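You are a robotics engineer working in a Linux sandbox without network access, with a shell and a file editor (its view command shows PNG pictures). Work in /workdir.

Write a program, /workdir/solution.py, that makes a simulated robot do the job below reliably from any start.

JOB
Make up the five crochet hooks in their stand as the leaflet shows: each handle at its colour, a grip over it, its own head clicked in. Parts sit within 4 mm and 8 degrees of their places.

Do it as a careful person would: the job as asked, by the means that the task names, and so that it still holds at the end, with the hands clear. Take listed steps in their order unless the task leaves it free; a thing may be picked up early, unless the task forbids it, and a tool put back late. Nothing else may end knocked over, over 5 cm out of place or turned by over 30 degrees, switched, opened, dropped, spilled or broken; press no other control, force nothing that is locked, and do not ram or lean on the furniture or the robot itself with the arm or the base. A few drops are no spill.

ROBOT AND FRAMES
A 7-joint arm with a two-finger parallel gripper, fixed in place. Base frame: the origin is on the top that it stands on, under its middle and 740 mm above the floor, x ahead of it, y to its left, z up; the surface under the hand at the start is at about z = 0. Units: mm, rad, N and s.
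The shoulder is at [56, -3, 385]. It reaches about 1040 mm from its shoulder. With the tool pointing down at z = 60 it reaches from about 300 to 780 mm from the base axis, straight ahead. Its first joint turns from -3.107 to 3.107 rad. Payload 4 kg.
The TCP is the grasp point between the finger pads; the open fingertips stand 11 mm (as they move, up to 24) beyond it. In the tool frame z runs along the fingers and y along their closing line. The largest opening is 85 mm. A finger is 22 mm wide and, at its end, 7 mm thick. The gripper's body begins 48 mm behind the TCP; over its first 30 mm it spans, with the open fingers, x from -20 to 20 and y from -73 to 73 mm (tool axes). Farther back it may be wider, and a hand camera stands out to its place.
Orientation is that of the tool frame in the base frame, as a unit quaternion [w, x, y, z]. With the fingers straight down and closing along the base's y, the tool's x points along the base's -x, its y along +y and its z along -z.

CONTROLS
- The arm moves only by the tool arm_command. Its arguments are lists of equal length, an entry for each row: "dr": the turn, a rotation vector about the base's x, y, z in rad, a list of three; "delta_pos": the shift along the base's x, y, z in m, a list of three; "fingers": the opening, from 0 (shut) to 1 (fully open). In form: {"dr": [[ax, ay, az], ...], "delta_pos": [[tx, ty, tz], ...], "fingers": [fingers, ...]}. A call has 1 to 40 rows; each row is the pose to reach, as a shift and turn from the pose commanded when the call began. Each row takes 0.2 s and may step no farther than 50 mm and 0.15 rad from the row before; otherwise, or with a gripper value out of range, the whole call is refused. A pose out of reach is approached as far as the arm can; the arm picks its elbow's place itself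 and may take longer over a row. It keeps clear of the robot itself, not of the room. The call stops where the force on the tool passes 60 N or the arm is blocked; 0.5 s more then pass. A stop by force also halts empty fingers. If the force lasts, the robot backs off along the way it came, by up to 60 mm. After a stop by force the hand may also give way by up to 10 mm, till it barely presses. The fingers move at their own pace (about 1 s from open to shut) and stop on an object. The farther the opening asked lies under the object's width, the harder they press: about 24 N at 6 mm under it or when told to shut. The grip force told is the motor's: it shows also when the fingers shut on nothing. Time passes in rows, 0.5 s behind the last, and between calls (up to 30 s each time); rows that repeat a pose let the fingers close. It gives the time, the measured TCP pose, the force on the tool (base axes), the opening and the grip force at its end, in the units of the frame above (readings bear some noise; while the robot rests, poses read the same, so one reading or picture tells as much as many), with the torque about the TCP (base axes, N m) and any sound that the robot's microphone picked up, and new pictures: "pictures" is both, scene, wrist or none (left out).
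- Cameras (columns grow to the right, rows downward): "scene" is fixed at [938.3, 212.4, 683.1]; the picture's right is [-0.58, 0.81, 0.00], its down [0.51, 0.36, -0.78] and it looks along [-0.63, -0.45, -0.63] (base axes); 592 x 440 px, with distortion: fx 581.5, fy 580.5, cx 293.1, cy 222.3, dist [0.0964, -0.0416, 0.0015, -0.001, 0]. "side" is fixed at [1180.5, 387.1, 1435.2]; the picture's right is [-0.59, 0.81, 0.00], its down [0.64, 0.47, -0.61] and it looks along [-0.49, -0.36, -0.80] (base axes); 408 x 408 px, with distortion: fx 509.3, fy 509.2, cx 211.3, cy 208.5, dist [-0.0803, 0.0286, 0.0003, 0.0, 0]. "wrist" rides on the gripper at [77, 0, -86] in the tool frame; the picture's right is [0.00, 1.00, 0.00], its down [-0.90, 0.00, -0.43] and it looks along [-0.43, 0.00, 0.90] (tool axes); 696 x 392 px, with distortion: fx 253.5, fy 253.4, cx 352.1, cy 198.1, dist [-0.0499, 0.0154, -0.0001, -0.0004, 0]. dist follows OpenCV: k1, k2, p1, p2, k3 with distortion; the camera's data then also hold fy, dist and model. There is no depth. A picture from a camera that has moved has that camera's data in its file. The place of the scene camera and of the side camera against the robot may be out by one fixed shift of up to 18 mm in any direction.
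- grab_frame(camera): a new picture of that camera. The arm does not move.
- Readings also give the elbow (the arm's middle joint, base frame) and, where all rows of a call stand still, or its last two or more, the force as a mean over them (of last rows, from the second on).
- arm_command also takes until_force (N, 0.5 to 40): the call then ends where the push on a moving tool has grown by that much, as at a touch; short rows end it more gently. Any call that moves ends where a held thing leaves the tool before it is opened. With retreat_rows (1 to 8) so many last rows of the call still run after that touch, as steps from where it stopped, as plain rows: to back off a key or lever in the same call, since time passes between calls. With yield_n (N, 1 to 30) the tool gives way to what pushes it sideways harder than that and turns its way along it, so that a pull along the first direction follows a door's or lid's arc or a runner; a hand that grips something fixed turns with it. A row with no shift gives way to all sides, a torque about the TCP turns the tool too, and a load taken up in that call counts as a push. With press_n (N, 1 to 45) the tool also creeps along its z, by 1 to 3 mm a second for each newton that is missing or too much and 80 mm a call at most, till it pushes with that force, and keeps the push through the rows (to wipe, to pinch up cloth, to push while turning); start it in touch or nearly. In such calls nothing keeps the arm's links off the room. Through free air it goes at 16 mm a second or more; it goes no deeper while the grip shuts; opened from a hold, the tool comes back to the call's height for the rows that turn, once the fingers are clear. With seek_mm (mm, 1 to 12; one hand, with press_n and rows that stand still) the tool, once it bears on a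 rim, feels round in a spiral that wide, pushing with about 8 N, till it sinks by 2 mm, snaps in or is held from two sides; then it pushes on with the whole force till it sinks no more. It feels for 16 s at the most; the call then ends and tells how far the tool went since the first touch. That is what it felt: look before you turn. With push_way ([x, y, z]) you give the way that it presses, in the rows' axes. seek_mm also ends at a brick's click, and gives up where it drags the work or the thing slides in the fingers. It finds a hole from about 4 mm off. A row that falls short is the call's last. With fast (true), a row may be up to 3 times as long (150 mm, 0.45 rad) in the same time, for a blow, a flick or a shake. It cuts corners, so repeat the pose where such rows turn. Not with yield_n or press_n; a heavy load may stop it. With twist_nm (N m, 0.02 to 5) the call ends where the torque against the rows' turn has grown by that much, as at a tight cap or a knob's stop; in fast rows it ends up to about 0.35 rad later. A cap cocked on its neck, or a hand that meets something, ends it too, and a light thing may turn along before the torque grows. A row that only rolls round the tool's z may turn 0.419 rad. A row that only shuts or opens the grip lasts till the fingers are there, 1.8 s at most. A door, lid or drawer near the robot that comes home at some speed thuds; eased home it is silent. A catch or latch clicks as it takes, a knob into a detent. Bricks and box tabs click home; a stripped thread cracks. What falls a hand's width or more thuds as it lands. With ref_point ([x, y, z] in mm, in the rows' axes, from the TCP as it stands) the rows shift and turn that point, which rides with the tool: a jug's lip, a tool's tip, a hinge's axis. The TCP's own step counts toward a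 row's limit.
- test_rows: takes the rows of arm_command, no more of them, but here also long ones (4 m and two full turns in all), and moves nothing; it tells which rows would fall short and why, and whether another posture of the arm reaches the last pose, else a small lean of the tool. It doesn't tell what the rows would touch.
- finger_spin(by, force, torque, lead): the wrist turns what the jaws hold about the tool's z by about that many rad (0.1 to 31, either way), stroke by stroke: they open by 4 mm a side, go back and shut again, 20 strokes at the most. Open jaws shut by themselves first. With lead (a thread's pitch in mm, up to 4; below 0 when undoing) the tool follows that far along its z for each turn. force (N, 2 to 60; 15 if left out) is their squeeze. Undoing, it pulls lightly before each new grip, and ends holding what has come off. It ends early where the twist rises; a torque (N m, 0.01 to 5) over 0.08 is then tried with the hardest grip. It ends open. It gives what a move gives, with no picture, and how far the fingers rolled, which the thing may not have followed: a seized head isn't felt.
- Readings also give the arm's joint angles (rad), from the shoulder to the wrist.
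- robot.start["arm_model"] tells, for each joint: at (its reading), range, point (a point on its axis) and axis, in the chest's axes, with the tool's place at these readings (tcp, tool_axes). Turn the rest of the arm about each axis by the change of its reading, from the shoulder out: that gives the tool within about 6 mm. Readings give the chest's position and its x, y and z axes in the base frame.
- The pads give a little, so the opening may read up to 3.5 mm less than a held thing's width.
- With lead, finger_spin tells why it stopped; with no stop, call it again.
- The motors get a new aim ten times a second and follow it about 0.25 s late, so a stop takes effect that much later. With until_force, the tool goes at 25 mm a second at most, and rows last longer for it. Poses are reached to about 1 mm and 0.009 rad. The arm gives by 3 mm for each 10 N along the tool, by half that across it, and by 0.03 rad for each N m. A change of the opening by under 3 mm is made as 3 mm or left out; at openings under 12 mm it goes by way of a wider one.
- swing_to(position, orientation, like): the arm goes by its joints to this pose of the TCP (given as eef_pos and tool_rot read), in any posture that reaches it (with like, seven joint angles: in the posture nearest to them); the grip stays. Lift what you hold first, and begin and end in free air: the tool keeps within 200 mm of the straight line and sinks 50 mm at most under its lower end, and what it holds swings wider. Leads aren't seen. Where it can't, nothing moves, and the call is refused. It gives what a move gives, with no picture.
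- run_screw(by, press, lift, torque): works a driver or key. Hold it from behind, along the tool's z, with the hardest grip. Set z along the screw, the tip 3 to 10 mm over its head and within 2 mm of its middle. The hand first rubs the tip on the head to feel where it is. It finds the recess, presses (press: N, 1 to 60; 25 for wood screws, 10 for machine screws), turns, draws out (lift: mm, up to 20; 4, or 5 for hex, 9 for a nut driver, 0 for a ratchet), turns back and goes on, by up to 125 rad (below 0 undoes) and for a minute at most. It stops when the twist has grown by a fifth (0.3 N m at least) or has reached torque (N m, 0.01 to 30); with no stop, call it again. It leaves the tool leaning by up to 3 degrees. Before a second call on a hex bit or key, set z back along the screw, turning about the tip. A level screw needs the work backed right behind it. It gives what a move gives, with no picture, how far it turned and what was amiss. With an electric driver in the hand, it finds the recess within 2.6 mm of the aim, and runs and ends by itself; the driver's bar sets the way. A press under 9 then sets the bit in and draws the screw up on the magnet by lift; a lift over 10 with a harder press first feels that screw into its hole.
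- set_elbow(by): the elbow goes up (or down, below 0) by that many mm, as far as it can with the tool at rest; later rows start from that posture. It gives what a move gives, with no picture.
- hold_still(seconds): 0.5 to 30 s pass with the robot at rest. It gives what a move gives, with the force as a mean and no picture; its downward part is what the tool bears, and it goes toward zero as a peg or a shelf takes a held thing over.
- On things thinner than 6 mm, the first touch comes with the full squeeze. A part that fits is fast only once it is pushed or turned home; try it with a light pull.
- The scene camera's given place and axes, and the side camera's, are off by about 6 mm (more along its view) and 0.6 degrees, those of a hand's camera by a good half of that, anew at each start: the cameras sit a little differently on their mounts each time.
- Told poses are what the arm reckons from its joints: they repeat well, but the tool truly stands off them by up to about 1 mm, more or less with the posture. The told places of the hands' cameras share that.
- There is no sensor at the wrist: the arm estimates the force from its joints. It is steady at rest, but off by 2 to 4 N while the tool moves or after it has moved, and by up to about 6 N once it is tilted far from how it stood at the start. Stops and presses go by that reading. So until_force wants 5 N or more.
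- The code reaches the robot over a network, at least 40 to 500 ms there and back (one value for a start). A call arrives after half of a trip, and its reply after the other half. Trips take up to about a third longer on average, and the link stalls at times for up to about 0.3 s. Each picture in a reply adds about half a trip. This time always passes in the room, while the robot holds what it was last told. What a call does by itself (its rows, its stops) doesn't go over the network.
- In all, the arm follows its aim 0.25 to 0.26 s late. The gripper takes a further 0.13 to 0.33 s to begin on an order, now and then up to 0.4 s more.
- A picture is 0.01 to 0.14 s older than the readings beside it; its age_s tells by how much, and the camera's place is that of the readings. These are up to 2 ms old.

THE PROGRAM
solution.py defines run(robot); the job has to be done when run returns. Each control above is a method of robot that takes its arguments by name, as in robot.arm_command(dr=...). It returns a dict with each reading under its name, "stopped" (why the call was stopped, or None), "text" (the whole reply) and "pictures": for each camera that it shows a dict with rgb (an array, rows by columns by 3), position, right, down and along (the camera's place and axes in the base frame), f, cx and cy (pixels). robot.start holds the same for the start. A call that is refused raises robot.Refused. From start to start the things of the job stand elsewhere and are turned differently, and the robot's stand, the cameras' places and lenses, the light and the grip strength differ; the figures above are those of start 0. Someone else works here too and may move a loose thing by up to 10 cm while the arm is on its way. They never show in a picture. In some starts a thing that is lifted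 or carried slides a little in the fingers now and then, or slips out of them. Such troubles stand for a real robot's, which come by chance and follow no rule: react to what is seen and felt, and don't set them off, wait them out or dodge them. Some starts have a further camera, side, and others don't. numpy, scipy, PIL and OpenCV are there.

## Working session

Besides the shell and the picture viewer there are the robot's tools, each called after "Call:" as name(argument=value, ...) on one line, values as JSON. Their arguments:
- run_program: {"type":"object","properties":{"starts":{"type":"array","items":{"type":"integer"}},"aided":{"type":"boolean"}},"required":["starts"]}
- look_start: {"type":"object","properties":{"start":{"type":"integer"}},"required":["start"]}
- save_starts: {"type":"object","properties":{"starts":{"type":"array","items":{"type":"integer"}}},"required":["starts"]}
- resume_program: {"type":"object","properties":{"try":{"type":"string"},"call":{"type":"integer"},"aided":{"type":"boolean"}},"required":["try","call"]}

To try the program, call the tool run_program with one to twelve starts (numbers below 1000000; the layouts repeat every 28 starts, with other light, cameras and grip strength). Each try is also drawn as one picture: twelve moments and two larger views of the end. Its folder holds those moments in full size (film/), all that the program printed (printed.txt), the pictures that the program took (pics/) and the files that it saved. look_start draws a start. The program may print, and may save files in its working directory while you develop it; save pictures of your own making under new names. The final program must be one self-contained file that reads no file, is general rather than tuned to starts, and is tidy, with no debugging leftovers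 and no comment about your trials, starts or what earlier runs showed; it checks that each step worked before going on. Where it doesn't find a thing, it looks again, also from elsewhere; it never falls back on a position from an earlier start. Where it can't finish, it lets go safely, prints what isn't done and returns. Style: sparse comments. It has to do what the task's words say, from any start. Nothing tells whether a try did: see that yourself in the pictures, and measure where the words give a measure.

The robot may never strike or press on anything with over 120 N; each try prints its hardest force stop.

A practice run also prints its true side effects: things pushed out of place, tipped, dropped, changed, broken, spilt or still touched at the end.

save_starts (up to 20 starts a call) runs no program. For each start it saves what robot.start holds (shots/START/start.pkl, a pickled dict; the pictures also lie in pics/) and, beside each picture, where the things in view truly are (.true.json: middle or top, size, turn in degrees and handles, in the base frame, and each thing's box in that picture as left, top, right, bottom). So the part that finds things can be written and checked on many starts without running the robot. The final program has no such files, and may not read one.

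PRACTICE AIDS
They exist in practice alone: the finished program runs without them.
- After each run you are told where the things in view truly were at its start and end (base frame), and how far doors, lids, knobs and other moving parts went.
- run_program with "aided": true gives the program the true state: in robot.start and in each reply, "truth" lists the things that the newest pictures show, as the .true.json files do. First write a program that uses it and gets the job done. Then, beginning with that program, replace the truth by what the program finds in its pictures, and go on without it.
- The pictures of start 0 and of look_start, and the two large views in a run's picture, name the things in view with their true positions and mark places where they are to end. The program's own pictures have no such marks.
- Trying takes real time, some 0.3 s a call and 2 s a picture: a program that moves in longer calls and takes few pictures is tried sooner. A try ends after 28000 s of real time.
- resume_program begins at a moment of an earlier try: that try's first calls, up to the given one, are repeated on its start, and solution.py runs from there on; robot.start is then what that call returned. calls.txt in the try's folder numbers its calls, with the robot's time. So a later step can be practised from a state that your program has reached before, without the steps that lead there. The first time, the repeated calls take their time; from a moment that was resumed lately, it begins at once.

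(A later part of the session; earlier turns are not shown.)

```bash
cd /workdir && sed -n 420,680p src/d_job.py; cat src/dev.py; cat exp3.py; cat dl.sh; cat gu.py
```

```text
        """Where the part's foot has to go, from the handle that takes it; or None."""
        seat, handle = self.in_hook(kind, k).foot, self.in_hook("handle", k)
        if kind == "handle":
            return seat
        others = self.parts(seat)
        if kind == "grip":
            handle = self.close_in(handle, view, others, 4.5)
        else:
            grip = self.close_in(self.in_hook("grip", k), view, others, 4.5)
            top = handle.point(handle.top) if grip is None else grip.point(grip.top)
            guess = Part("handle", handle.colour, at(top, handle.foot[2]), sunk=84)
            mask = self.hidden(view, others, top)
            handle, share = fit_part(guess, [view], [mask], (1.5, 1.5, 0.1, 0.001, 0.001))
            log("top share %.2f" % share, handle.point(86) - top)  # DEV
            show(self, view, handle, mask)  # DEV
            handle = handle if share > 0.3 else grip and guess
        log("handle top at", handle and handle.point(86) - seat)  # DEV
        return handle and at(handle.point(handle.top), seat[2])

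    def viewpoint(self, mouth, frame):
        """A place near the opening from which the held part doesn't hide it."""
        ring, over = circle(0, 9)[:, 0] + mouth, mouth - frame @ self.held.foot
        ahead = unit(np.cross(frame[:, 1], UP))
        room, balls, best = self.room(mouth), self.balls(self.arm.gap), []
        for rise, aside in grid((24, 36, 50), (0, 15, -15, 30, -30, 45, -45)):
            p = over + rise * UP + aside * ahead
            view = self.view.imagined(p, frame, self.fix, self.arm.gap)
            covered = sample(self.hidden(view, []), view.project(ring), 1.0).mean()
            tight = room.clearance(balls, p, frame) < 6 or np.isinf(self.arm.strain(p[None], frame[None], [0])[0])
            best.append((100 * covered + 0.3 * rise + 0.4 * abs(aside) + 1000 * tight, len(best), p))
        return min(best)[2]

    def line_up(self, k):
        """Brings the held part over its place and measures both; gives the TCP's pose with the part seated."""
        arm, kind = self.arm, self.held.kind
        for just_seen in (False, True):
            frames, costs = self.placings(self.held, k)
            if np.isinf(costs.min()):
                raise Trouble(f"there is no way to fit {self.held} as it is held")
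            frame = frames[np.argmin(costs + 0.15 * (3 - np.sum(frames * arm.frame, (1, 2))))]
            mouth = self.in_hook(kind, k).point(KINDS[kind]["depth"])
            near = self.viewpoint(mouth, frame)
            high = at(near, max(near[2] + 20, 125 - (frame @ self.held.foot)[2]))
            if level_distance(arm.p, near) > 55 or np.sum(frame * arm.frame) < 2.9:
                arm.travel(high, frame, self.room(), self.balls(arm.gap))
            self.check_grasp()
            if self.see_stand(self.look(at(high, max(high[2], arm.p[2])), frame)) or just_seen:
                break
            self.find_stand_again()
        first, view = self.view, self.look(near)
        self.see_held([first, view])
        self.see_stand(view)
        seat = self.see_seat(view, kind, k)
        if seat is None:
            raise Trouble(f"the {COLOURS[k]} handle is not in its place")
        frame = upright(UP, frame[:, 1]) @ self.held.frame.T
        return seat - frame @ self.held.foot, frame

    def push(self, p, force):
        """Goes down to p; tells how far the tool stays above it."""
        self.arm.move(p, step=2, rest=2, until_force=force)
        return self.arm.here[2] - p[2]

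    def insert(self, p, frame):
        """One try to put the held part home, with the TCP at p; tells whether it is."""
        arm, kind = self.arm, self.held.kind
        depth, arm.heard = KINDS[kind]["depth"], ""
        arm.move(at(p, max(arm.p[2], p[2] + depth + 5)), frame)
        if arm.move(p + (depth + 5) * UP, rest=1, until_force=10):
            return False
        lag = self.push(p + (depth - dict(handle=6, grip=7, head=4)[kind]) * UP, 12)
        log("ENTER", kind, "lag %.1f" % lag)  # DEV
        if lag > dict(handle=2.7, grip=1.6, head=2.7)[kind] and "snap" not in arm.heard:
            return False
        # A grip that has missed is pushed up through the light hold without much force.
        if kind == "grip" and self.see_held([self.look()]) > 3.5:
            return False
        if kind != "head":
            short = self.push(p - 2 * UP, 14) - 2
            log("HOME", kind, "short %.1f" % short)  # DEV
            return short < depth / 2
        for beyond in (7, 11, 15):
            if "snap" not in arm.heard:
                self.push(p - beyond * UP, 30)
                log("HOME", kind, "short %.1f" % (arm.here[2] - p[2]), arm.heard)  # DEV
        return "snap" in arm.heard

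    def fit(self, k):
        arm, kind = self.arm, self.held.kind
        for aside in TRIES[:4] if kind == "grip" else TRIES:
            p, frame = self.line_up(k)
            p = p + upright(UP, frame[:, 1]) @ at(aside, 0)
            home = self.insert(p, frame)
            arm.move(at(p, arm.here[2] + 0.5), frame)
            if home:
                break
            self.check_grasp()
            log("MISS", kind, k)  # DEV
            arm.move(p + (KINDS[kind]["depth"] + 12) * UP, step=10)
        else:
            raise Trouble(f"{self.held} does not go into its place")
        self.let_go()
        self.fitted.add((kind, k))
        part = self.in_hook(kind, k)
        found = self.close_in(part, self.look(arm.p + 50 * UP), self.parts(part.foot), 3)
        log("FITTED", kind, k, found and found.middle - part.middle)  # DEV
        if found is None or level_distance(found.middle, part.middle) > 4:
            raise Trouble(f"{part} does not show in its place")
        self.failed_grasps.pop()

    def let_go(self):
        self.arm.fingers(KINDS[self.held.kind]["width"] + 11)
        self.held = None
        self.arm.move(self.arm.p + 20 * UP, step=10)

    def put_back(self):
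        """Sets what the hand holds down where it was taken."""
        arm, (p, frame) = self.arm, self.taken_at
        try:
            arm.travel(p + 120 * UP, frame, self.room(), self.balls(arm.gap))
            arm.move(p, rest=1, until_force=8)
        except Trouble:
            pass
        self.let_go()
        arm.move(arm.p + 100 * UP)

    def back_off(self):
        arm = self.arm
        if self.held is not None and not self.holding():
            self.held = None
        if self.held is None and arm.opening < 20:
            arm.fingers(max(arm.gap + 10, 20))
        arm.move(at(arm.p, max(arm.p[2], min(arm.p[2] + 130, 260))), step=20)
        if self.held is not None:
            self.put_back()

    # ---- freeing a part that can't be taken as it lies

    def set_aside(self, ways, k):
        """Takes a part in any way and lays it down in the open, to be taken anew; tells where."""
        self.pick(ways)
        arm, room, options = self.arm, self.room(), []
        spots = carry(self.stand, grid(span(260, 20), span(100, 20), [15]))
        scope = np.minimum(room.clearance(POINT, spots, floor=-100), 70) - 0.1 * abs(np.hypot(*spots.T[:2]) - 500)
        for _ in range(4):
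            spot = spots[scope.argmax()]
            scope[np.linalg.norm(spots - spot, axis=1) < 70] = -np.inf
            for frame in about(2, np.arange(0, 2 * np.pi, np.pi / 6)) @ arm.frame:
                part = self.held.moved(np.zeros(3), frame)
                part = part.moved(at(spot - part.middle, 0.5 - np.min(part.balls() @ (0, 0, 1, -1))))
                p = self.grasp_point(part, frame)
                cost = self.cost(p[None], frame[None], hand_balls(arm.gap + 11), room, (0, 60, 120))[0]
                if np.isfinite(cost) and room.clearance(part.balls(), np.zeros(3), floor=-100) > 5:
                    options += [(cost + way[0], p, frame) for way in self.grasps(part, k)[:1]]
        if options:
            self.taken_at = min(options, key=lambda option: option[0])[1:]
        log("ASIDE", self.held, len(options), self.taken_at[0], min([o[0] for o in options] + [99]))  # DEV
        self.put_back()
        return self.taken_at[0]

    def way_out(self, part):
        """The side to which a lying part has the least way to roll before it can be taken, or None."""
        room, balls = self.room(part.middle), part.balls()
        sides = list(np.outer((1, -1), unit(np.cross(UP, part.axis))))
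        for distance in range(10, 130, 10):
            sides = [side for side in sides if room.clearance(balls, distance * side + 2 * UP) > -2]
            for side in sides:
                if self.grasps(part.moved(distance * side)):
                    return side
        return None

    def strokes(self, part, side):
        """The ways for the shut fingertips to roll a part to a side, cheapest first, as (start, tool frame, stroke)."""
        heading, tilt, lead = grid(np.arctan2(side[1], side[0]) + np.array([0, np.pi]), span(0.42, 0.07), range(-7, 9, 3)).T
        frames = tool_frame(heading, tilt)
        down = frames[..., 2]
        ahead = unit(side - (down @ side)[:, None] * down)
        starts = part.point(20) - (part.radius + tip_reach(0)) * down - lead[:, None] * ahead
        strokes = (lead[:, None] + 10) * (side + ahead)
        room, balls = self.room(part.middle), hand_balls(0)
        cost = sum(self.cost(p, frames, balls, room, (0, 60)) for p in (starts, starts + strokes)) + slant(frames) - 0.2 * lead
        return [(starts[n], frames[n], strokes[n]) for n in np.argsort(cost) if np.isfinite(cost[n])]

    def roll(self, part):
        """Rolls a lying part a little toward the open; tells where it is then."""
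        arm, side = self.arm, None if part.stands else self.way_out(part)
        strokes = [] if side is None else self.strokes(part, side)
        log("ROLL", part, part.middle, side, len(strokes), [(s[2], np.degrees(np.arcsin(s[1][2, 0]))) for s in strokes[:1]])  # DEV
        if not strokes:
            raise Trouble(f"{part} can't be got at")
        start, frame, stroke = strokes[0]
        arm.opening = 0
        arm.travel(start + 100 * UP, frame, self.room(), self.balls(0))
        if arm.move(start + 6 * UP, rest=1, until_force=12):
            raise Trouble(f"the hand met something on its way to {part}")
        self.push(start - 2.5 * UP, 9)
        arm.move(arm.p + stroke, step=3, rest=2, until_force=20)
        arm.move(arm.p + 100 * UP)
        self.loose.remove(part)
        return part.middle + stroke / 2

    # ---- all of it

    def missing(self):
        return [(kind, k) for kind in KINDS for k in range(5) if (kind, k) not in self.fitted]

    def advance(self, kind):
        """Fits the part of a kind that is easiest to take, or else frees one; tells whether one was fitted."""
        parts = list(self.next_parts(kind))
        if not parts:
            raise Trouble(f"a {kind} is nowhere to be seen")
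        options = [(ways, k) for part, k in parts if (ways := self.grasps(part, k))]
        if options:
            ways, k = min(options, key=lambda option: option[0][0][0])
            self.pick(ways)
            self.fit(k)
            return True
        part, k = parts[self.setbacks % len(parts)]
        ways = self.grasps(part)
        self.find_loose(self.look_at(self.set_aside(ways, k) if ways else self.roll(part)))
        return False

    def work(self):
        self.begin()
        for _ in range(80):
            if not self.missing():
                self.look_round()
            if not self.missing() or self.setbacks >= 14:
                return
            self.arm.lost_at = None
            try:
                self.setbacks = 0 if self.advance(self.missing()[0][0]) else self.setbacks + 1
            except Trouble as trouble:
                log("TROUBLE", trouble)  # DEV
                self.setbacks += 2
                near = self.arm.here if self.arm.lost_at is None else self.arm.lost_at
                self.back_off()
                self.look_round(near)


def run(robot):
    job = Job(robot)
    try:
        job.work()
    except (Trouble, robot.Refused) as trouble:
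        print("Stopped:", trouble)
        job.back_off()
    for kind, k in job.missing():
        print(f"Not done: the {kind} of the {COLOURS[k]} hook.")
import pickle, time
_LOG = [None]
def log(*a):
    if _LOG[0] is None: _LOG[0] = open('log.txt', 'w')
    with np.printoptions(suppress=True, precision=2, linewidth=200):
        print(*a, file=_LOG[0], flush=True)
def trace(tag, a, b, L):
    extra = {k: v for k, v in L.items() if not k.startswith('stopped') and k not in ('mean force','text','t','eef_pos','tool_rot','force','ft_torque','finger_gap','gripper_force','joint angles','elbow','chest position','chest axes','truth','pictures',"joints allow a turn about the tool's z of")}
    log('   .', L['t'], tag, a, b if len(b) else '', '->', L['eef_pos'], (L['stopped'] or '')[:200], 'F', L['force'], 'gap', L['finger_gap'], extra or '', 'q', np.round(L['joint angles'], 2))
def keep(name, obj):
    pickle.dump(obj, open(name + '.pkl', 'wb'))
_N = [0]
def keepview(job):
    _N[0] += 1
    r = job.arm.reply
    pickle.dump(dict(pic=dict(r['pictures']['wrist']), gap=r['finger_gap'], fix=job.fix, t=r['t'], stand=job.stand, truth=r.get('truth'),
                     held=job.held and (job.held.kind, job.held.colour, job.held.foot, job.held.frame), fitted=set(job.fitted)), open('view%03d.pkl' % _N[0], 'wb'))
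    log('VIEW', _N[0])
_S = [0]
def show(job, view, part, mask, half=50, scale=4):
    _S[0] += 1
    cx, cy = np.clip(np.round(view.project(part.middle)), 0, (696, 392)).astype(int); x0, y0 = cx - half, cy - half
    rgb = 255 * (view.rgb / 255) ** 0.75
    rgb[cv2.morphologyEx(mask, cv2.MORPH_GRADIENT, np.ones((2, 2))) > 0] *= (0.7, 1.2, 1.2)
    im = cv2.copyMakeBorder(rgb, half, half, half, half, cv2.BORDER_CONSTANT)[cy:cy + 2 * half, cx:cx + 2 * half]
    im = np.clip(cv2.resize(im, None, fx=scale, fy=scale, interpolation=cv2.INTER_CUBIC), 0, 255).astype(np.uint8)
    for _, o, *_ in part.sights(view, mask, None):
        for p in view.project(part.placed(o[:, 0])):
            q = (p - (x0, y0) + 0.5) * scale - 0.5
            if abs(q).max() < 5000: cv2.circle(im, tuple(np.round(q * 16).astype(int).tolist()), 12, (255, 255, 255), -1, cv2.LINE_AA, 4)
    cv2.imwrite('show%03d_v%03d.jpg' % (_S[0], _N[0]), im[..., ::-1])
# own faults: open the fingers in mid-carry
_rng = [None]
_dropped, _given_up = set(), set()
P_DROP = dict(handle=0.7, grip=0.6, head=0.8)
def _truth(job, kind, colour):
    name = 'rubber grip' if kind == 'grip' else f'{colour} hook {kind}'
    return [(t['centre'], t['yaw'], t['tilt'], t['foot_top_z']) for t in job.arm.reply.get('truth') or [] if t['name'] == name and (t['tilt'] > 5 or kind != 'grip')]
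_examine = Job.examine
def _examine2(self, part):
    found = _examine(self, part)
    log('TRUTH', _truth(self, part.kind, part.colour), found and (found.point(dict(handle=43, grip=19.5, head=34)[part.kind]).round(1), np.degrees([np.arctan2(found.axis[1], found.axis[0]), np.arccos(found.axis[2])]).round()))
    return found
Job.examine = _examine2
_fit = Job.fit
def _fit2(self, k):
    arm, rng, kind = self.arm, _rng[0], self.held.kind
    if (kind, k) not in _dropped and not self.setbacks:
        _dropped.add((kind, k))
        if rng.random() < P_DROP[kind]:
            frames, costs = self.placings(self.held, k)
            frame = frames[np.argmin(costs + 0.15 * (3 - np.sum(frames * arm.frame, (1, 2))))]
            goal = self.in_hook(kind, k).point(KINDS[kind]['depth'] + 50) - frame @ self.held.foot
            goal[2] = max(goal[2], arm.p[2], 165 - (frame @ self.held.foot)[2] if kind == 'head' else 0)
            f, way = rng.uniform(-0.15, 1.05), unit(goal - arm.p)
            if f < 0:
                arm.move(arm.p - rng.uniform(10, 80) * UP); way = UP
            else:
                now, then = np.array(arm.reply['joint angles']), self.posture_or(goal, frame)
                p, fr = arm.model.forward(now + min(f, 1) * (then - now))
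                arm.travel(p, fr, self.room(), self.balls(arm.gap))
            hold, arm.opening = arm.opening, KINDS[kind]['width'] + 6
            arm.move(arm.p + way * (rng.uniform(5, 40) if f < 0.9 else 0.1), step=10, rest=1)
            log('DROP', self.held, 'f %.2f' % f, arm.here)
            arm.lost_at = arm.here
            arm.fingers(hold); arm.move(rest=2)
    _fit(self, k)
Job.fit = _fit2
Job.posture_or = lambda self, p, frame: self.arm.posture(p, frame)
_missing, _wanted, _open = Job.missing, Job.wanted, Job.open_hooks
Job.missing = lambda self: [m for m in _missing(self) if m not in _given_up]
Job.open_hooks = lambda self, kind: [k for k in _open(self, kind) if (kind, k) not in _given_up]
def _wanted2(self):
    gone = [(kind, 'black' if kind == 'grip' else COLOURS[k]) for kind, k in _given_up]
    return [(kind, c, n - gone.count((kind, c))) for kind, c, n in _wanted(self) if n > gone.count((kind, c))]
Job.wanted = _wanted2
def _state(self):
    return dict(loose=[(p.kind, p.colour, p.foot, p.frame, p.sunk) for p in self.loose], fitted=self.fitted, racks=self.racks, stand=self.stand, leaflet=self.leaflet, start={k: v for k, v in self.arm.robot.start.items() if k != 'pictures'})
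_next = Job.next_parts
def _next2(self, kind):
    parts = list(_next(self, kind))
    fallen = [(p, k) for p, k in parts if not p.stands or abs(p.foot[2] - KINDS[kind]['racked']) > 3]
    return fallen or parts
Job.next_parts = _next2
def _work2(self):
    _rng[0] = np.random.default_rng(int(self.arm.reply['pictures']['wrist']['rgb'].sum()) % 100000)
    self.begin()
    while self.missing():
        kind, self.arm.lost_at = self.missing()[0][0], None
        if self.setbacks >= 10 or (self.setbacks >= 4 and self.wanted()):
            parts = self.next_parts(kind)
            k0 = parts[0][1] if parts else self.missing()[0][1]
            if kind != 'grip' and self.wanted(): k0 = COLOURS.index(self.wanted()[0][1]) if self.wanted()[0][0] == kind else k0
            log('GIVEUP', kind, k0, [(str(p), p.middle.round().tolist(), p.axis.round(2).tolist()) for p, _ in parts])
            keep('giveup_%s%d' % (kind, k0), _state(self))
            for later in list(KINDS)[list(KINDS).index(kind):]:
                _given_up.add((later, k0))
            self.setbacks = 0
            continue
        try:
            self.setbacks = 0 if self.advance(kind) else self.setbacks + 1
            if not self.setbacks: log('DONE', kind)
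        except Trouble as trouble:
            log('TROUBLE', trouble)
            self.setbacks += 2
            near = self.arm.here if self.arm.lost_at is None else self.arm.lost_at
            self.back_off()
            self.look_round(near)
            keep('state%03d' % _N[0], _state(self))
Job.work = _work2
#!/bin/bash
for r in "$@"; do echo == $r; grep -E '^(DROP|TROUBLE|examine|GIVEUP|MISS|GRASP|ROLL|ASIDE|DONE|missing \[\()' /workdir/runs/$r/log.txt | sed -E 's/np.float64//g; s/array//g; s/ +/ /g' | awk '/^DROP|^TROUBLE/{on=1} on{print} /^DONE/{on=0}' | grep -v "is not in the hand" | uniq -c | sed -E 's/^ +1 //' | cut -c1-150; done
"""load a give-up state"""
import pickle,numpy as np,mk,types,glob
A=mk.load(); A.log=lambda *a:None
def job(f):
    d=pickle.load(open(f,'rb'))
    j=A.Job(types.SimpleNamespace(start=d['start']))
    j.loose=[A.Part(*p) for p in d['loose']]; j.fitted=set(d['fitted']); j.racks=d['racks']; j.stand=d['stand']; j.leaflet=d['leaflet']
    return j
if __name__=='__main__':
  for f in sorted(glob.glob('/workdir/runs/016*/giveup*.pkl')):
    j=job(f); kind=f.split('_')[-1][:-5]
    for p in j.loose:
        if p.kind==kind and not p.stands:
            room=j.room(p.middle); az=np.arctan2(p.axis[1],p.axis[0])
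            print(f[14:],p,p.middle.round(),p.axis.round(2),'r %.0f'%np.hypot(*p.middle[:2]),'axis-radial %.0f'%np.degrees(A.wrap(az-j.arm.model.bearing(p.middle))))
            for h in (0,np.pi):
                t=np.radians(A.span(66,12)); fr=A.tool_frame(az+h+0*t,t); pl=j.grasp_point(p,fr)
                print('  strain',j.arm.strain(pl,fr,(0,60,120)).round(1))
                print('  free  ',room.clearance(A.hand_balls(A.KINDS[kind]['width']+7),pl,fr).round(0))
                print('  onward',np.array([min(j.placings(j.in_hand(p,a,b),k)[1].min() for k in j.open_hooks(kind)) for a,b in zip(pl,fr)]).round(1))
```

```bash
cd /workdir && cat src/b_see.py
```

```text
# ---------------------------------------------------------------- fitting outlines to edges
# An outline is an array of marks. Each mark is a point, a point a hair farther along, and one a hair outside.

HAIR = 0.1


def marks(points, along, outward):
    points = np.asarray(points, float)
    return np.stack([points, points + HAIR * np.asarray(along), points + HAIR * np.asarray(outward)], 1)


def facing(pixels):
    """The outward normals of marks that are given as pixels."""
    normals = unit(pixels[:, 1] - pixels[:, 0])[:, ::-1] * (1, -1)
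    return normals * np.sign(np.sum(normals * (pixels[:, 2] - pixels[:, 0]), 1, keepdims=True))


def snap(view, pixels, tint, hidden, reach):
    """For each mark the nearby edge where the tint ends: its pixel, the normal, and a weight from 0 to 1."""
    normals, steps = facing(pixels), span(reach + 2, 0.5)
    line = pixels[:, :1] + normals[:, None] * steps[:, None]
    light, inside = sample(view.light, line), sample(tint, line)
    change = np.linalg.norm(light[:, 6:-2] - light[:, 2:-6] + light[:, 5:-3] - light[:, 3:-5], axis=2)
    contrast = np.linalg.norm(np.sqrt(light[:, 7:-1]) - np.sqrt(light[:, 1:-7]), axis=2)
    gate = ramp(inside[:, :-8] - inside[:, 8:], 0.05, 0.35)
    gate *= sample(hidden, line[:, 2:-6], 1.0) + sample(hidden, line[:, 6:-2], 1.0) == 0
    gate[:, 1:-1] *= (change[:, 1:-1] >= change[:, :-2]) & (change[:, 1:-1] >= change[:, 2:])
    worth = np.sqrt(contrast) * gate * np.exp(-0.5 * (steps[4:-4] / (0.8 * reach)) ** 2)
    rows, best = np.arange(len(line)), worth[:, 1:-1].argmax(1) + 1
    before, top, after = (change[rows, best + k] for k in (-1, 0, 1))
    offset = steps[4:-4][best] + 0.25 * (after - before) / np.maximum(2 * top - before - after, 1e-6)
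    weight = gate[rows, best] * ramp(contrast[rows, best], 0.02, 0.2)
    return pixels[:, 0] + normals * np.clip(offset, -reach, reach)[:, None], normals, weight


def settle(sights, guess, spread, reaches, home=None):
    """Moves the unknowns until outlines lie on edges; gives them, and the share of open marks that found one.

    sights(unknowns) lists (view, outline, tint, hidden, draw), where draw(unknowns, points) gives pixels.
    """
    x, spread = np.array(guess, float), np.array(spread, float)
    home = x.copy() if home is None else home
    for reach in reaches:
        matches, count = [], 0
        for view, outline, tint, hidden, draw in sights(x):
            if len(outline):
                pixels = draw(x, outline)
                edge, normals, weight = snap(view, pixels, tint, hidden, reach)
                count += np.sum(sample(hidden, pixels[:, 0], 1.0) == 0)
                matches.append([draw] + [a[weight > 0] for a in (outline[:, 0], edge, normals, weight)])
        weights = np.concatenate([m[4] for m in matches] + [np.zeros(0)])
        if not len(weights):
            return x, 0.0

        def errors(x):
            return np.concatenate([np.sum((draw(x, points) - edge) * normals, 1)
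                                   for draw, points, edge, normals, _ in matches])

        error = errors(x)
        slopes = np.stack([errors(x + nudge) - error for nudge in np.diag(0.01 * spread)], 1) * 100
        step = np.zeros(len(x))
        for _ in range(6):
            trust = weights / (1 + ((error + slopes @ step) / (0.3 * reach)) ** 2)
            step = -np.linalg.solve(slopes.T * trust @ slopes + np.eye(len(x)),
                                    slopes.T @ (trust * error) + (x - home) / spread)
        x = x + step * spread
    return x, np.sum((abs(errors(x)) < 0.9) * np.minimum(3 * weights, 1)) / max(count, 10)


# ---------------------------------------------------------------- the stand

STAND, PITCH, HOLE_FLOOR = np.array([135.0, 36.0, 34.0]), 52.0, 12.0
HOLES = np.array([(PITCH * k, 0, STAND[2]) for k in range(-2, 3)])
LABELS, LABEL = HOLES - (0, 24.0, 0), np.array([18.0, 9.0])
LABEL_RIM = np.r_[grid([-12, -4, 4, 12], [-7, 7], [0]), grid([-14, 14], [0], [0])]


def rectangle(middle, half, step, sides=((1, 0), (-1, 0), (0, 1), (0, -1))):
    outline = [np.zeros((0, 3, 3))]
    for out in np.array([(u, v, 0) for u, v in sides], float):
        along, size = np.cross(UP, out), at(half, 0)
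        shares = span(abs(along) @ size - 0.5 * step - 1, step)[:, None]
        outline.append(marks(middle + out * size + shares * along, along, out))
    return np.concatenate(outline)


def stand_score(view, poses, hidden):
    """How much the picture looks like the stand at each pose, from about 0 to 1."""
    def mean(name, points):
        pixels = view.project(carry(poses, points))
        shown = 1 - sample(hidden, pixels, 1.0)
        return (np.sum(sample(view.tint(name), pixels) * shown, -1) + 0.2) / (shown.sum(-1) + 1)

    labels = np.array([mean(colour, LABEL_RIM + label) for colour, label in zip(COLOURS, LABELS)])
    wood = np.r_[grid(span(130, 26), [14, 28], [STAND[2]]), grid(span(130, 52), [-24.5], [STAND[2]]) + (26, 0, 0)]
    return labels.mean(0) * (0.4 + 0.6 * mean("wood", wood[abs(wood[:, 0]) < 131]))


def labels_agree(view, pose, hidden):
    """The share of the labels in sight that have their colours."""
    pixels = view.project(carry(pose, (LABELS[:, None] + LABEL_RIM).reshape(-1, 3))).reshape(5, -1, 2)
    shown = 1 - sample(hidden, pixels, 1.0)
    return np.sum([sample(view.tint(colour), p) for colour, p in zip(COLOURS, pixels)] * shown) / (shown.sum() + 1)


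def find_stand(view, hidden, guesses=()):
    """The stand's likeliest pose in one picture, and its score."""
    spots = []
    for k, colour in enumerate(COLOURS[:4]):
        mask = cv2.morphologyEx(np.uint8(view.tint(colour) * (1 - hidden) > 0.4), cv2.MORPH_CLOSE, np.ones((3, 3)))
        _, _, stats, middles = cv2.connectedComponentsWithStats(mask)
        for blob in np.argsort(-stats[1:, 4])[:25] + 1:
            spots.append((k, view.on_plane(middles[blob], STAND[2])[0]))
    poses = list(guesses)
    for (i, a), (j, b) in itertools.combinations(spots, 2):
        if i < j and abs(np.linalg.norm(b - a) / (PITCH * (j - i)) - 1) < 0.25:
            yaw = np.arctan2(b[1] - a[1], b[0] - a[0])
            poses.append(at((a + b) / 2 - about(2, yaw) @ (LABELS[i] + LABELS[j]) / 2, yaw))
    if not poses:
        return None, 0.0
    poses = np.array(poses)
    for size in (4, 2, 1):
        poses = poses[np.argsort(-stand_score(view, poses, hidden))[:4]]
        poses = (poses[:, None] + grid(span(2, 1), span(2, 1), span(0.02, 0.01)) * size).reshape(-1, 3)
    scores = stand_score(view, poses, hidden)
    return poses[scores.argmax()], scores.max()


def stand_sights(view, pose, hidden, draw):
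    eye = (view.place - at(pose, 0)) @ about(2, pose[2])
    sides = [s for s in ((1, 0), (-1, 0), (0, 1), (0, -1)) if eye[:2] @ s < STAND[:2] @ np.abs(s)]
    labels = np.concatenate([rectangle(label, LABEL, 3) for label in LABELS[:4]])
    wood = view.tint("wood")
    return [(view, rectangle(STAND * UP, STAND - 0.25, 5, sides), wood, hidden, draw), (view, labels, 1 - wood, hidden, draw)]


def fit_stand(views, pose, masks):
    def drawer(view):
        return lambda x, points: view.project(points @ about(2, x[2]).T + at(x, 0))

    def sights(x):
        return [s for view, mask in zip(views, masks) for s in stand_sights(view, x, mask, drawer(view))]

    return settle(sights, pose, (5, 5, 0.05), (6, 4, 3, 2))


def calibrate(views, pose):
    """The hand camera's error on its mount, and the stand's pose, from pictures of the stand from several sides."""
    def drawer(view):
        return lambda x, points: view.refit(x[3:]).project(points @ about(2, x[2]).T + at(x, 0))

    def sights(x):
        return [s for v in views for s in stand_sights(v.refit(x[3:]), x[:3], v.hand_mask(), drawer(v))]

    spread = np.array([20, 20, 0.1] + [4] * 3 + [0.008] * 3)
    home = np.r_[pose, np.zeros(6)]
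    seen = []
    for view in views:
        rough, score = find_stand(view.refit(np.zeros(6)), view.hand_mask(), [pose])
        if score > 0.3:
            seen.append((drawer(view), view.project(carry(rough, LABELS[1:4]))))

    def errors(x):
        return np.concatenate([(draw(x, LABELS[1:4]) - pixels).ravel() for draw, pixels in seen] + [(x - home) / spread])

    x = least_squares(errors, home, x_scale=spread, loss="soft_l1").x
    x, share = settle(sights, x, spread, (5, 4, 3, 2, 2), home)
    for view in views:
        view.refit(x[3:])
    return x[3:], x[:3], share


# ---------------------------------------------------------------- the parts
# A profile lists (height over the foot, radius) for the length that has the part's own colour. bore is the radius
# of the opening in the top, and seams are the heights of other edges that run round the part.

SHAPES = dict(
    handle=dict(profile=[(18.3, 8), (46, 8), (46.3, 5.5), (85, 5.5), (85.8, 4.9)], bore=3.75, seams=(2.7, 46)),
    grip=dict(profile=[(0, 9.9), (0.8, 10.7), (38.2, 10.7), (39, 9.9)], bore=6.3, seams=()),
    head=dict(profile=[(11.8, 7.8), (27.3, 7.8), (33, 1.5)], bore=0, seams=(27,)),
)
# Each part as plain cylinders (from, to, radius), with the head's pin and wire.
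BULK = dict(handle=[(0, 46, 8), (46, 86, 5.5)], grip=[(0, 39, 10.8)], head=[(0, 12, 3), (12, 31, 8), (31, 68, 1.5)])


class Part:
    """A round part. Its frame has z along its axis, and a short y if the part is squashed.

    Under the height `sunk` it is hidden in what it stands in.
    """

    def __init__(self, kind, colour, foot, frame=np.eye(3), sunk=-1.0):
        self.kind, self.colour, self.foot, self.frame, self.sunk = kind, colour, np.array(foot, float), frame, sunk
        self.profile, self.bore = np.array(SHAPES[kind]["profile"], float), SHAPES[kind]["bore"]
        self.axis, self.top, self.radius = frame[:, 2], self.profile[-1, 0], self.profile[:, 1].max()
        self.shown = max(sunk, self.profile[0, 0]), self.profile[self.profile[:, 1] > 4][-1, 0]
        self.centre = np.mean(self.shown)
        self.middle, self.stands = self.point(self.centre), self.axis[2] > 0.9

    def __str__(self):
        return "a grip" if self.kind == "grip" else f"the {self.colour} {self.kind}"

    def point(self, height):
        return self.foot + self.axis * height

    def moved(self, shift, frame=np.eye(3)):
        return Part(self.kind, self.colour, frame @ self.foot + shift, frame @ self.frame, self.sunk)

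    def solids(self):
        return [self.placed(np.concatenate([circle(h, radius)[::2, 0] for h in (max(low, self.sunk), high)]))
                for low, high, radius in BULK[self.kind]]

    def balls(self):
        return np.array([(*self.point(h), radius) for low, high, radius in BULK[self.kind]
                         for h in np.linspace(low, high, int((high - low) / 10) + 2)])

    def posts(self):
        if self.axis[2] > 0.98:
            return [(*self.point(high)[:2], radius, self.point(high)[2]) for _, high, radius in BULK[self.kind]]
        return [(x, y, radius, z + radius) for x, y, z, radius in self.balls()]

    def nudged(self, x):
        """The part shifted by x[:3] and turned by x[3:] about its middle, all in its own axes."""
        spin = turn(self.frame @ (x[3], x[4], 0))
        return self.moved(self.middle + self.frame @ x[:3] - spin @ self.middle, spin)

    def pointing(self, axis):
        """The part turned about its middle to lie along an axis."""
        return Part(self.kind, self.colour, self.middle - self.centre * axis, upright(axis))

    def placed(self, points):
        return points @ self.frame.T + self.foot

    def covers(self, points, eye):
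        """Whether the lines of sight through points pass through the part; all in its own axes."""
        line = points[:, None] + unit(points - eye)[:, None] * (span(9.5, 0.1) * abs(span(9.5, 0.1)))[:, None]
        radius = np.interp(line[..., 2], *self.profile.T, left=0, right=0) * (line[..., 2] > self.sunk)
        return (np.hypot(line[..., 0], line[..., 1]) < radius).any(1)

    def outline(self, view):
        """The marks of its silhouette in a picture, in its own axes."""
        eye = np.linalg.solve(self.frame, view.place - self.foot)
        toward, found = np.arctan2(eye[1], eye[0]), []
        for (h0, r0), (h1, r1) in zip(self.profile, self.profile[1:]):
            if h1 - h0 > 2:
                slope, heights = (r1 - r0) / (h1 - h0), np.arange(h0 + 1, h1, 2.0)[:, None]
                touch = (r0 + slope * (eye[2] - h0)) / max(np.hypot(*eye[:2]), 1e-6)
                for side in (-1, 1) if abs(touch) < 1 else ():
                    out = about(2, toward + side * np.arccos(touch))[:, 0]
                    found.append(marks(out * (r0 + slope * (heights - h0)) + heights * UP, UP + slope * out, out))
        found = np.concatenate(found + [circle(h, r) for h, r in self.profile])
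        found = found[found[:, 0, 2] > self.sunk + 0.5]
        return found[~self.covers(found[:, 2], eye)]

    def sights(self, view, hidden, draw):
        sights = [(view, self.outline(view), view.tint(self.colour), hidden, draw)]
        if self.bore and unit(view.place - self.point(self.top)) @ self.axis > 0.5:
            sights.append((view, circle(self.top, self.bore), view.tint("deep"), hidden, draw))
        return sights


def circle(height, radius):
    out = about(2, np.linspace(0, 2 * np.pi, int(3 * radius) + 6, endpoint=False))[..., 0]
    return marks(out * radius + height * UP, np.cross(UP, out), out)


def fit_part(part, views, masks, spread, reaches=(4, 3, 2, 2)):
    """The part moved onto its edges in the pictures, and the share of its outline that was found."""
    def drawer(view):
        return lambda x, points: view.project(part.nudged(x).placed(points))

    def sights(x):
        return [s for view, mask in zip(views, masks) for s in part.nudged(x).sights(view, mask, drawer(view))]

    x, share = settle(sights, np.zeros(5), spread, reaches)
    return part.nudged(x), share


def along_wire(head, views, masks):
    """A fallen head, turned to where the pictures show its wire as a thin line."""
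    rise, yaw = grid(span(0.6, 0.05), np.arange(0, 2 * np.pi, 0.025)).T
    axes = (about(2, yaw) @ about(1, -rise))[..., 0]
    wire, score = head.middle + axes[:, None] * np.arange(16, 45, 2.0)[:, None], -0.3 * abs(rise)
    for view, mask in zip(views, masks):
        aside = 2.5 * unit(np.cross(axes, head.middle - view.place))[:, None]
        left, line, right = (sample(view.rgb, view.project(wire + k * aside)).mean(-1) for k in (-1, 0, 1))
        ridge = (abs(2 * line - left - right) - abs(left - right)) / (line + 20)
        score = score + np.mean(ramp(ridge, 0.03, 0.3) * (1 - sample(mask, view.project(wire), 1.0)), 1)
    return head.pointing(axes[score.argmax()])


def fit_fallen(part, views, masks):
    """Like fit_part, for a part that may lie either way round; one that is nearly level or upright is made so."""
    def fit(guess, turning, reaches=(8, 6, 4, 3, 2, 2)):
        return fit_part(guess, views, masks, (3, 3, 3, turning, turning), reaches)

    if part.kind == "head":
        part = fit(along_wire(fit(part, 0.3)[0], views, masks), 0.01)[0]
        part = along_wire(part, views, masks)
    else:
        ends = [part] if part.stands else [part, part.pointing(-part.axis)]
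        part = max((fit(guess, 0.2) for guess in ends), key=lambda f: f[1])[0]
    axis = UP if part.axis[2] > 0.99 else unit(at(part.axis, 0)) if abs(part.axis[2]) < 0.09 else part.axis
    return fit(part.pointing(axis), 0.001, (3, 2, 2))


def slide_scores(held, view, slides):
    """How well a held part's ends and seams meet the edges in the picture along its middle, for each slide."""
    part = held.moved(*view.tool())
    sight = part.middle - view.place
    across, turns = part.frame[:, 1], span(0.45, 0.002)
    aside = np.array([-3.5, -2.5, 2.5, 3.5] if part.kind == "head" else [-1.5, -0.5, 0.5, 1.5])
    line = view.place + turn(turns[:, None] * across) @ sight
    pixels = view.project(line[:, None] + aside[:, None] * across)
    light, tint = (sample(image, pixels).mean(1) for image in (view.light, view.tint(part.colour)))
    change = np.linalg.norm(np.gradient(light, axis=0), axis=1)
    contrast = np.linalg.norm(np.roll(light, -3, 0) ** 0.5 - np.roll(light, 3, 0) ** 0.5, axis=1)
    edge = (change / (maximum_filter1d(change, 11) + 1e-6)) ** 2 * ramp(contrast, 0.015, 0.08)
    tint = uniform_filter1d(tint, 7)
    onset = np.roll(tint, -7) - np.roll(tint, 7)

    def sighted(heights, side):
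        radii = np.sqrt(np.maximum(np.interp(heights, *part.profile.T) ** 2 - aside[-2:].mean() ** 2, 0))
        rays = part.point((slides[:, None] + heights)[..., None]) + side * radii[:, None] * part.frame[:, 0] - view.place
        return np.arctan2(np.cross(sight, rays) @ across, rays @ sight)

    heights = np.minimum(part.profile[:, 0], part.shown[1] + 4)
    corners = np.c_[sighted(heights, 1), sighted(heights, -1)]
    score = (np.interp(corners.min(1), turns, (0.5 + edge) * ramp(onset, 0.05, 0.5))
             + np.interp(corners.max(1), turns, (0.5 + edge) * ramp(-onset, 0.05, 0.5)))
    seams = sighted(np.array(SHAPES[part.kind]["seams"]), -np.sign(sight @ part.frame[:, 0]))
    return score + 0.7 * np.interp(seams, turns, edge).sum(1)


def slide(held, views):
    """How far a held part has slid up along its axis."""
    slides = span(18, 0.25)
    score = np.mean([slide_scores(held, view, slides) for view in views], 0)
    best, steady = np.argmax(score - 0.02 * abs(slides)), score[abs(slides) <= 1].max()
    log("slide", slides[best], "%.2f against %.2f" % (score[best], steady))  # DEV
    return slides[best] if score[best] > max(steady + 0.45 + 0.03 * abs(slides[best]), 1.7) else 0.0


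def likeness(part, feet, axes, views, masks):
    """For many places of a part, how much it stands out there in the pictures, from about 0 to 1."""
    heights = np.linspace(part.shown[0] + 2, part.shown[1] - 2, 5)
    radii = np.interp(heights, *part.profile.T)[:, None]
    middles = feet[:, None] + axes[:, None] * heights[:, None]
    total, weights = 0, 0.02
    for view, mask in zip(views, masks):
        sight = middles[:, 2:3] - view.place
        distance = np.linalg.norm(sight, axis=2, keepdims=True)
        side = unit(np.cross(axes[:, None], sight))
        ahead, margin = unit(np.cross(sight, side)), 1.5 + 2.2 * distance / view.focal[0]
        facing_eye = abs(np.sum(axes[:, None] * sight, 2, keepdims=True)) / distance
        end = ahead * (facing_eye * radii.max() + margin + 2 * np.sqrt(1.0001 - facing_eye ** 2))
        wide = side * (np.maximum(radii, facing_eye ** 8 * radii.max()) + margin)
        groups = (np.concatenate([middles + 0.55 * side * radii, middles - 0.55 * side * radii], 1),
                  np.concatenate([middles[:, ::2] + wide[:, ::2], middles[:, ::2] - wide[:, ::2]]
                                 + [middles[:, :1] - end, middles[:, -1:] + end] * 2, 1))
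        means, seen = [], 1
        for points in groups:
            pixels = view.project(points)
            shown = 1 - sample(mask, pixels, 1.0)
            means.append(np.sum(sample(view.tint(part.colour), pixels) * shown, 1) / (shown.sum(1) + 1e-3))
            seen = seen * shown.mean(1)
        weight = seen * ramp(distance[:, 0, 0], 900, 0) ** 2
        total, weights = total + weight * (means[0] - means[1]), weights + weight
    return total / weights


def best_shift(part, views, masks, radius):
    """The level shift, within a radius, at which a part stands out most, and its likeness there."""
    shifts = grid(span(radius, 1.5), span(radius, 1.5), [0])
    scores = likeness(part, part.foot + shifts, np.tile(part.axis, (len(shifts), 1)), views, masks)
    scores -= 0.004 * np.linalg.norm(shifts, axis=1)
    return shifts[scores.argmax()], scores.max()


def upright(axis, across=None):
    """A frame with z along axis, and y level or as near to `across` as can be."""
    across = np.cross(UP, axis + (1e-6, 0, 0)) if across is None else across
    x = unit(np.cross(across, axis))
    return np.stack([x, np.cross(axis, x), axis], 1)


def candidates(part, middles, axes, views, masks, count):
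    """The likeliest few poses of a part, with its middle at one of the points and along one of the axes."""
    fits, shown = 0, 0.1
    for view, mask in zip(views, masks):
        pixels = view.project(middles)
        free = 1 - sample(mask, pixels, 1.0)
        fits, shown = fits + free * sample(view.tint(part.colour), pixels), shown + free
    middles = middles[fits > 0.35 * shown]
    middles, axes = np.repeat(middles, len(axes), 0), np.tile(axes, (len(middles), 1))
    feet = middles - part.centre * axes
    scores, found = likeness(part, feet, axes, views, masks), []
    while len(found) < count and len(scores) and scores.max() > 0.25:
        k = scores.argmax()
        found.append(Part(part.kind, part.colour, feet[k], upright(axes[k])))
        scores[np.linalg.norm(middles - middles[k], axis=1) < 17] = 0
    return found


# ---------------------------------------------------------------- the leaflet

LEAN, LEAFLET = np.radians(30), (420.0, 300.0)
# The drawn stands of its six panels: (across, up the sheet) of the left and the right end.
DRAWINGS = np.array([[(-197, 204), (-77, 187)], [(-59, 180), (62, 162)], [(75, 180), (195, 162)],
                     [(-193, 47), (-78, 28)], [(-60, 66), (62, 46)], [(75, 65), (197, 65)]], float)


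def leaflet_sheet(pose):
    u, s = grid(span(LEAFLET[0] / 2, 30), np.arange(0, LEAFLET[1] + 1, 30)).T
    return carry(pose, np.c_[u, s * np.sin(LEAN), s * np.cos(LEAN)])


def leaflet_score(poses, views):
    def on_sheet(drawings, shares, rises):
        u, s = np.concatenate([drawings[:, 0] + k * (drawings[:, 1] - drawings[:, 0]) + (0, rise)
                               for k in shares for rise in rises]).T
        return carry(poses, np.c_[u, s * np.sin(LEAN), s * np.cos(LEAN)])

    ink = on_sheet(DRAWINGS, (0.07, 0.5, 0.93), (-5, 5))
    paper = np.concatenate([on_sheet(DRAWINGS, (0.2, 0.8), (-23,)), on_sheet(DRAWINGS[[0, 5]], (0.2, 0.8), (26,)),
                            on_sheet(DRAWINGS, (-0.06, 1.06), (0,))], 1)
    total = 0
    for view in views:
        means, seen = [], 1
        for points in (ink, paper):
            pixels = view.project(points)
            shown = 1 - sample(view.hand_mask(), pixels, 1.0)
            means.append(np.sum(sample(view.tint("ink"), pixels) * shown, 1) / (shown.sum(1) + 1))
            seen = np.minimum(seen, shown.mean(1))
        total = total + seen * (means[0] - 1.3 * means[1])
    return total


def find_leaflet(views, poses):
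    for size in (4, 2, 1):
        poses = poses[np.argsort(-leaflet_score(poses, views))[:10]]
        poses = (poses[:, None] + grid(span(4, 2), span(4, 2), span(0.02, 0.01)) * size).reshape(-1, 3)
    scores = leaflet_score(poses, views)
    return poses[scores.argmax()], scores.max()


def leaflet_guesses(stand):
    across, back, yaw = grid(span(260, 20), np.arange(50, 300, 14), np.arange(0, 2 * np.pi, 0.11)).T
    c, s = np.cos(yaw), np.sin(yaw)
    return np.c_[stand[0] + c * across - s * back, stand[1] + s * across + c * back, yaw]
```

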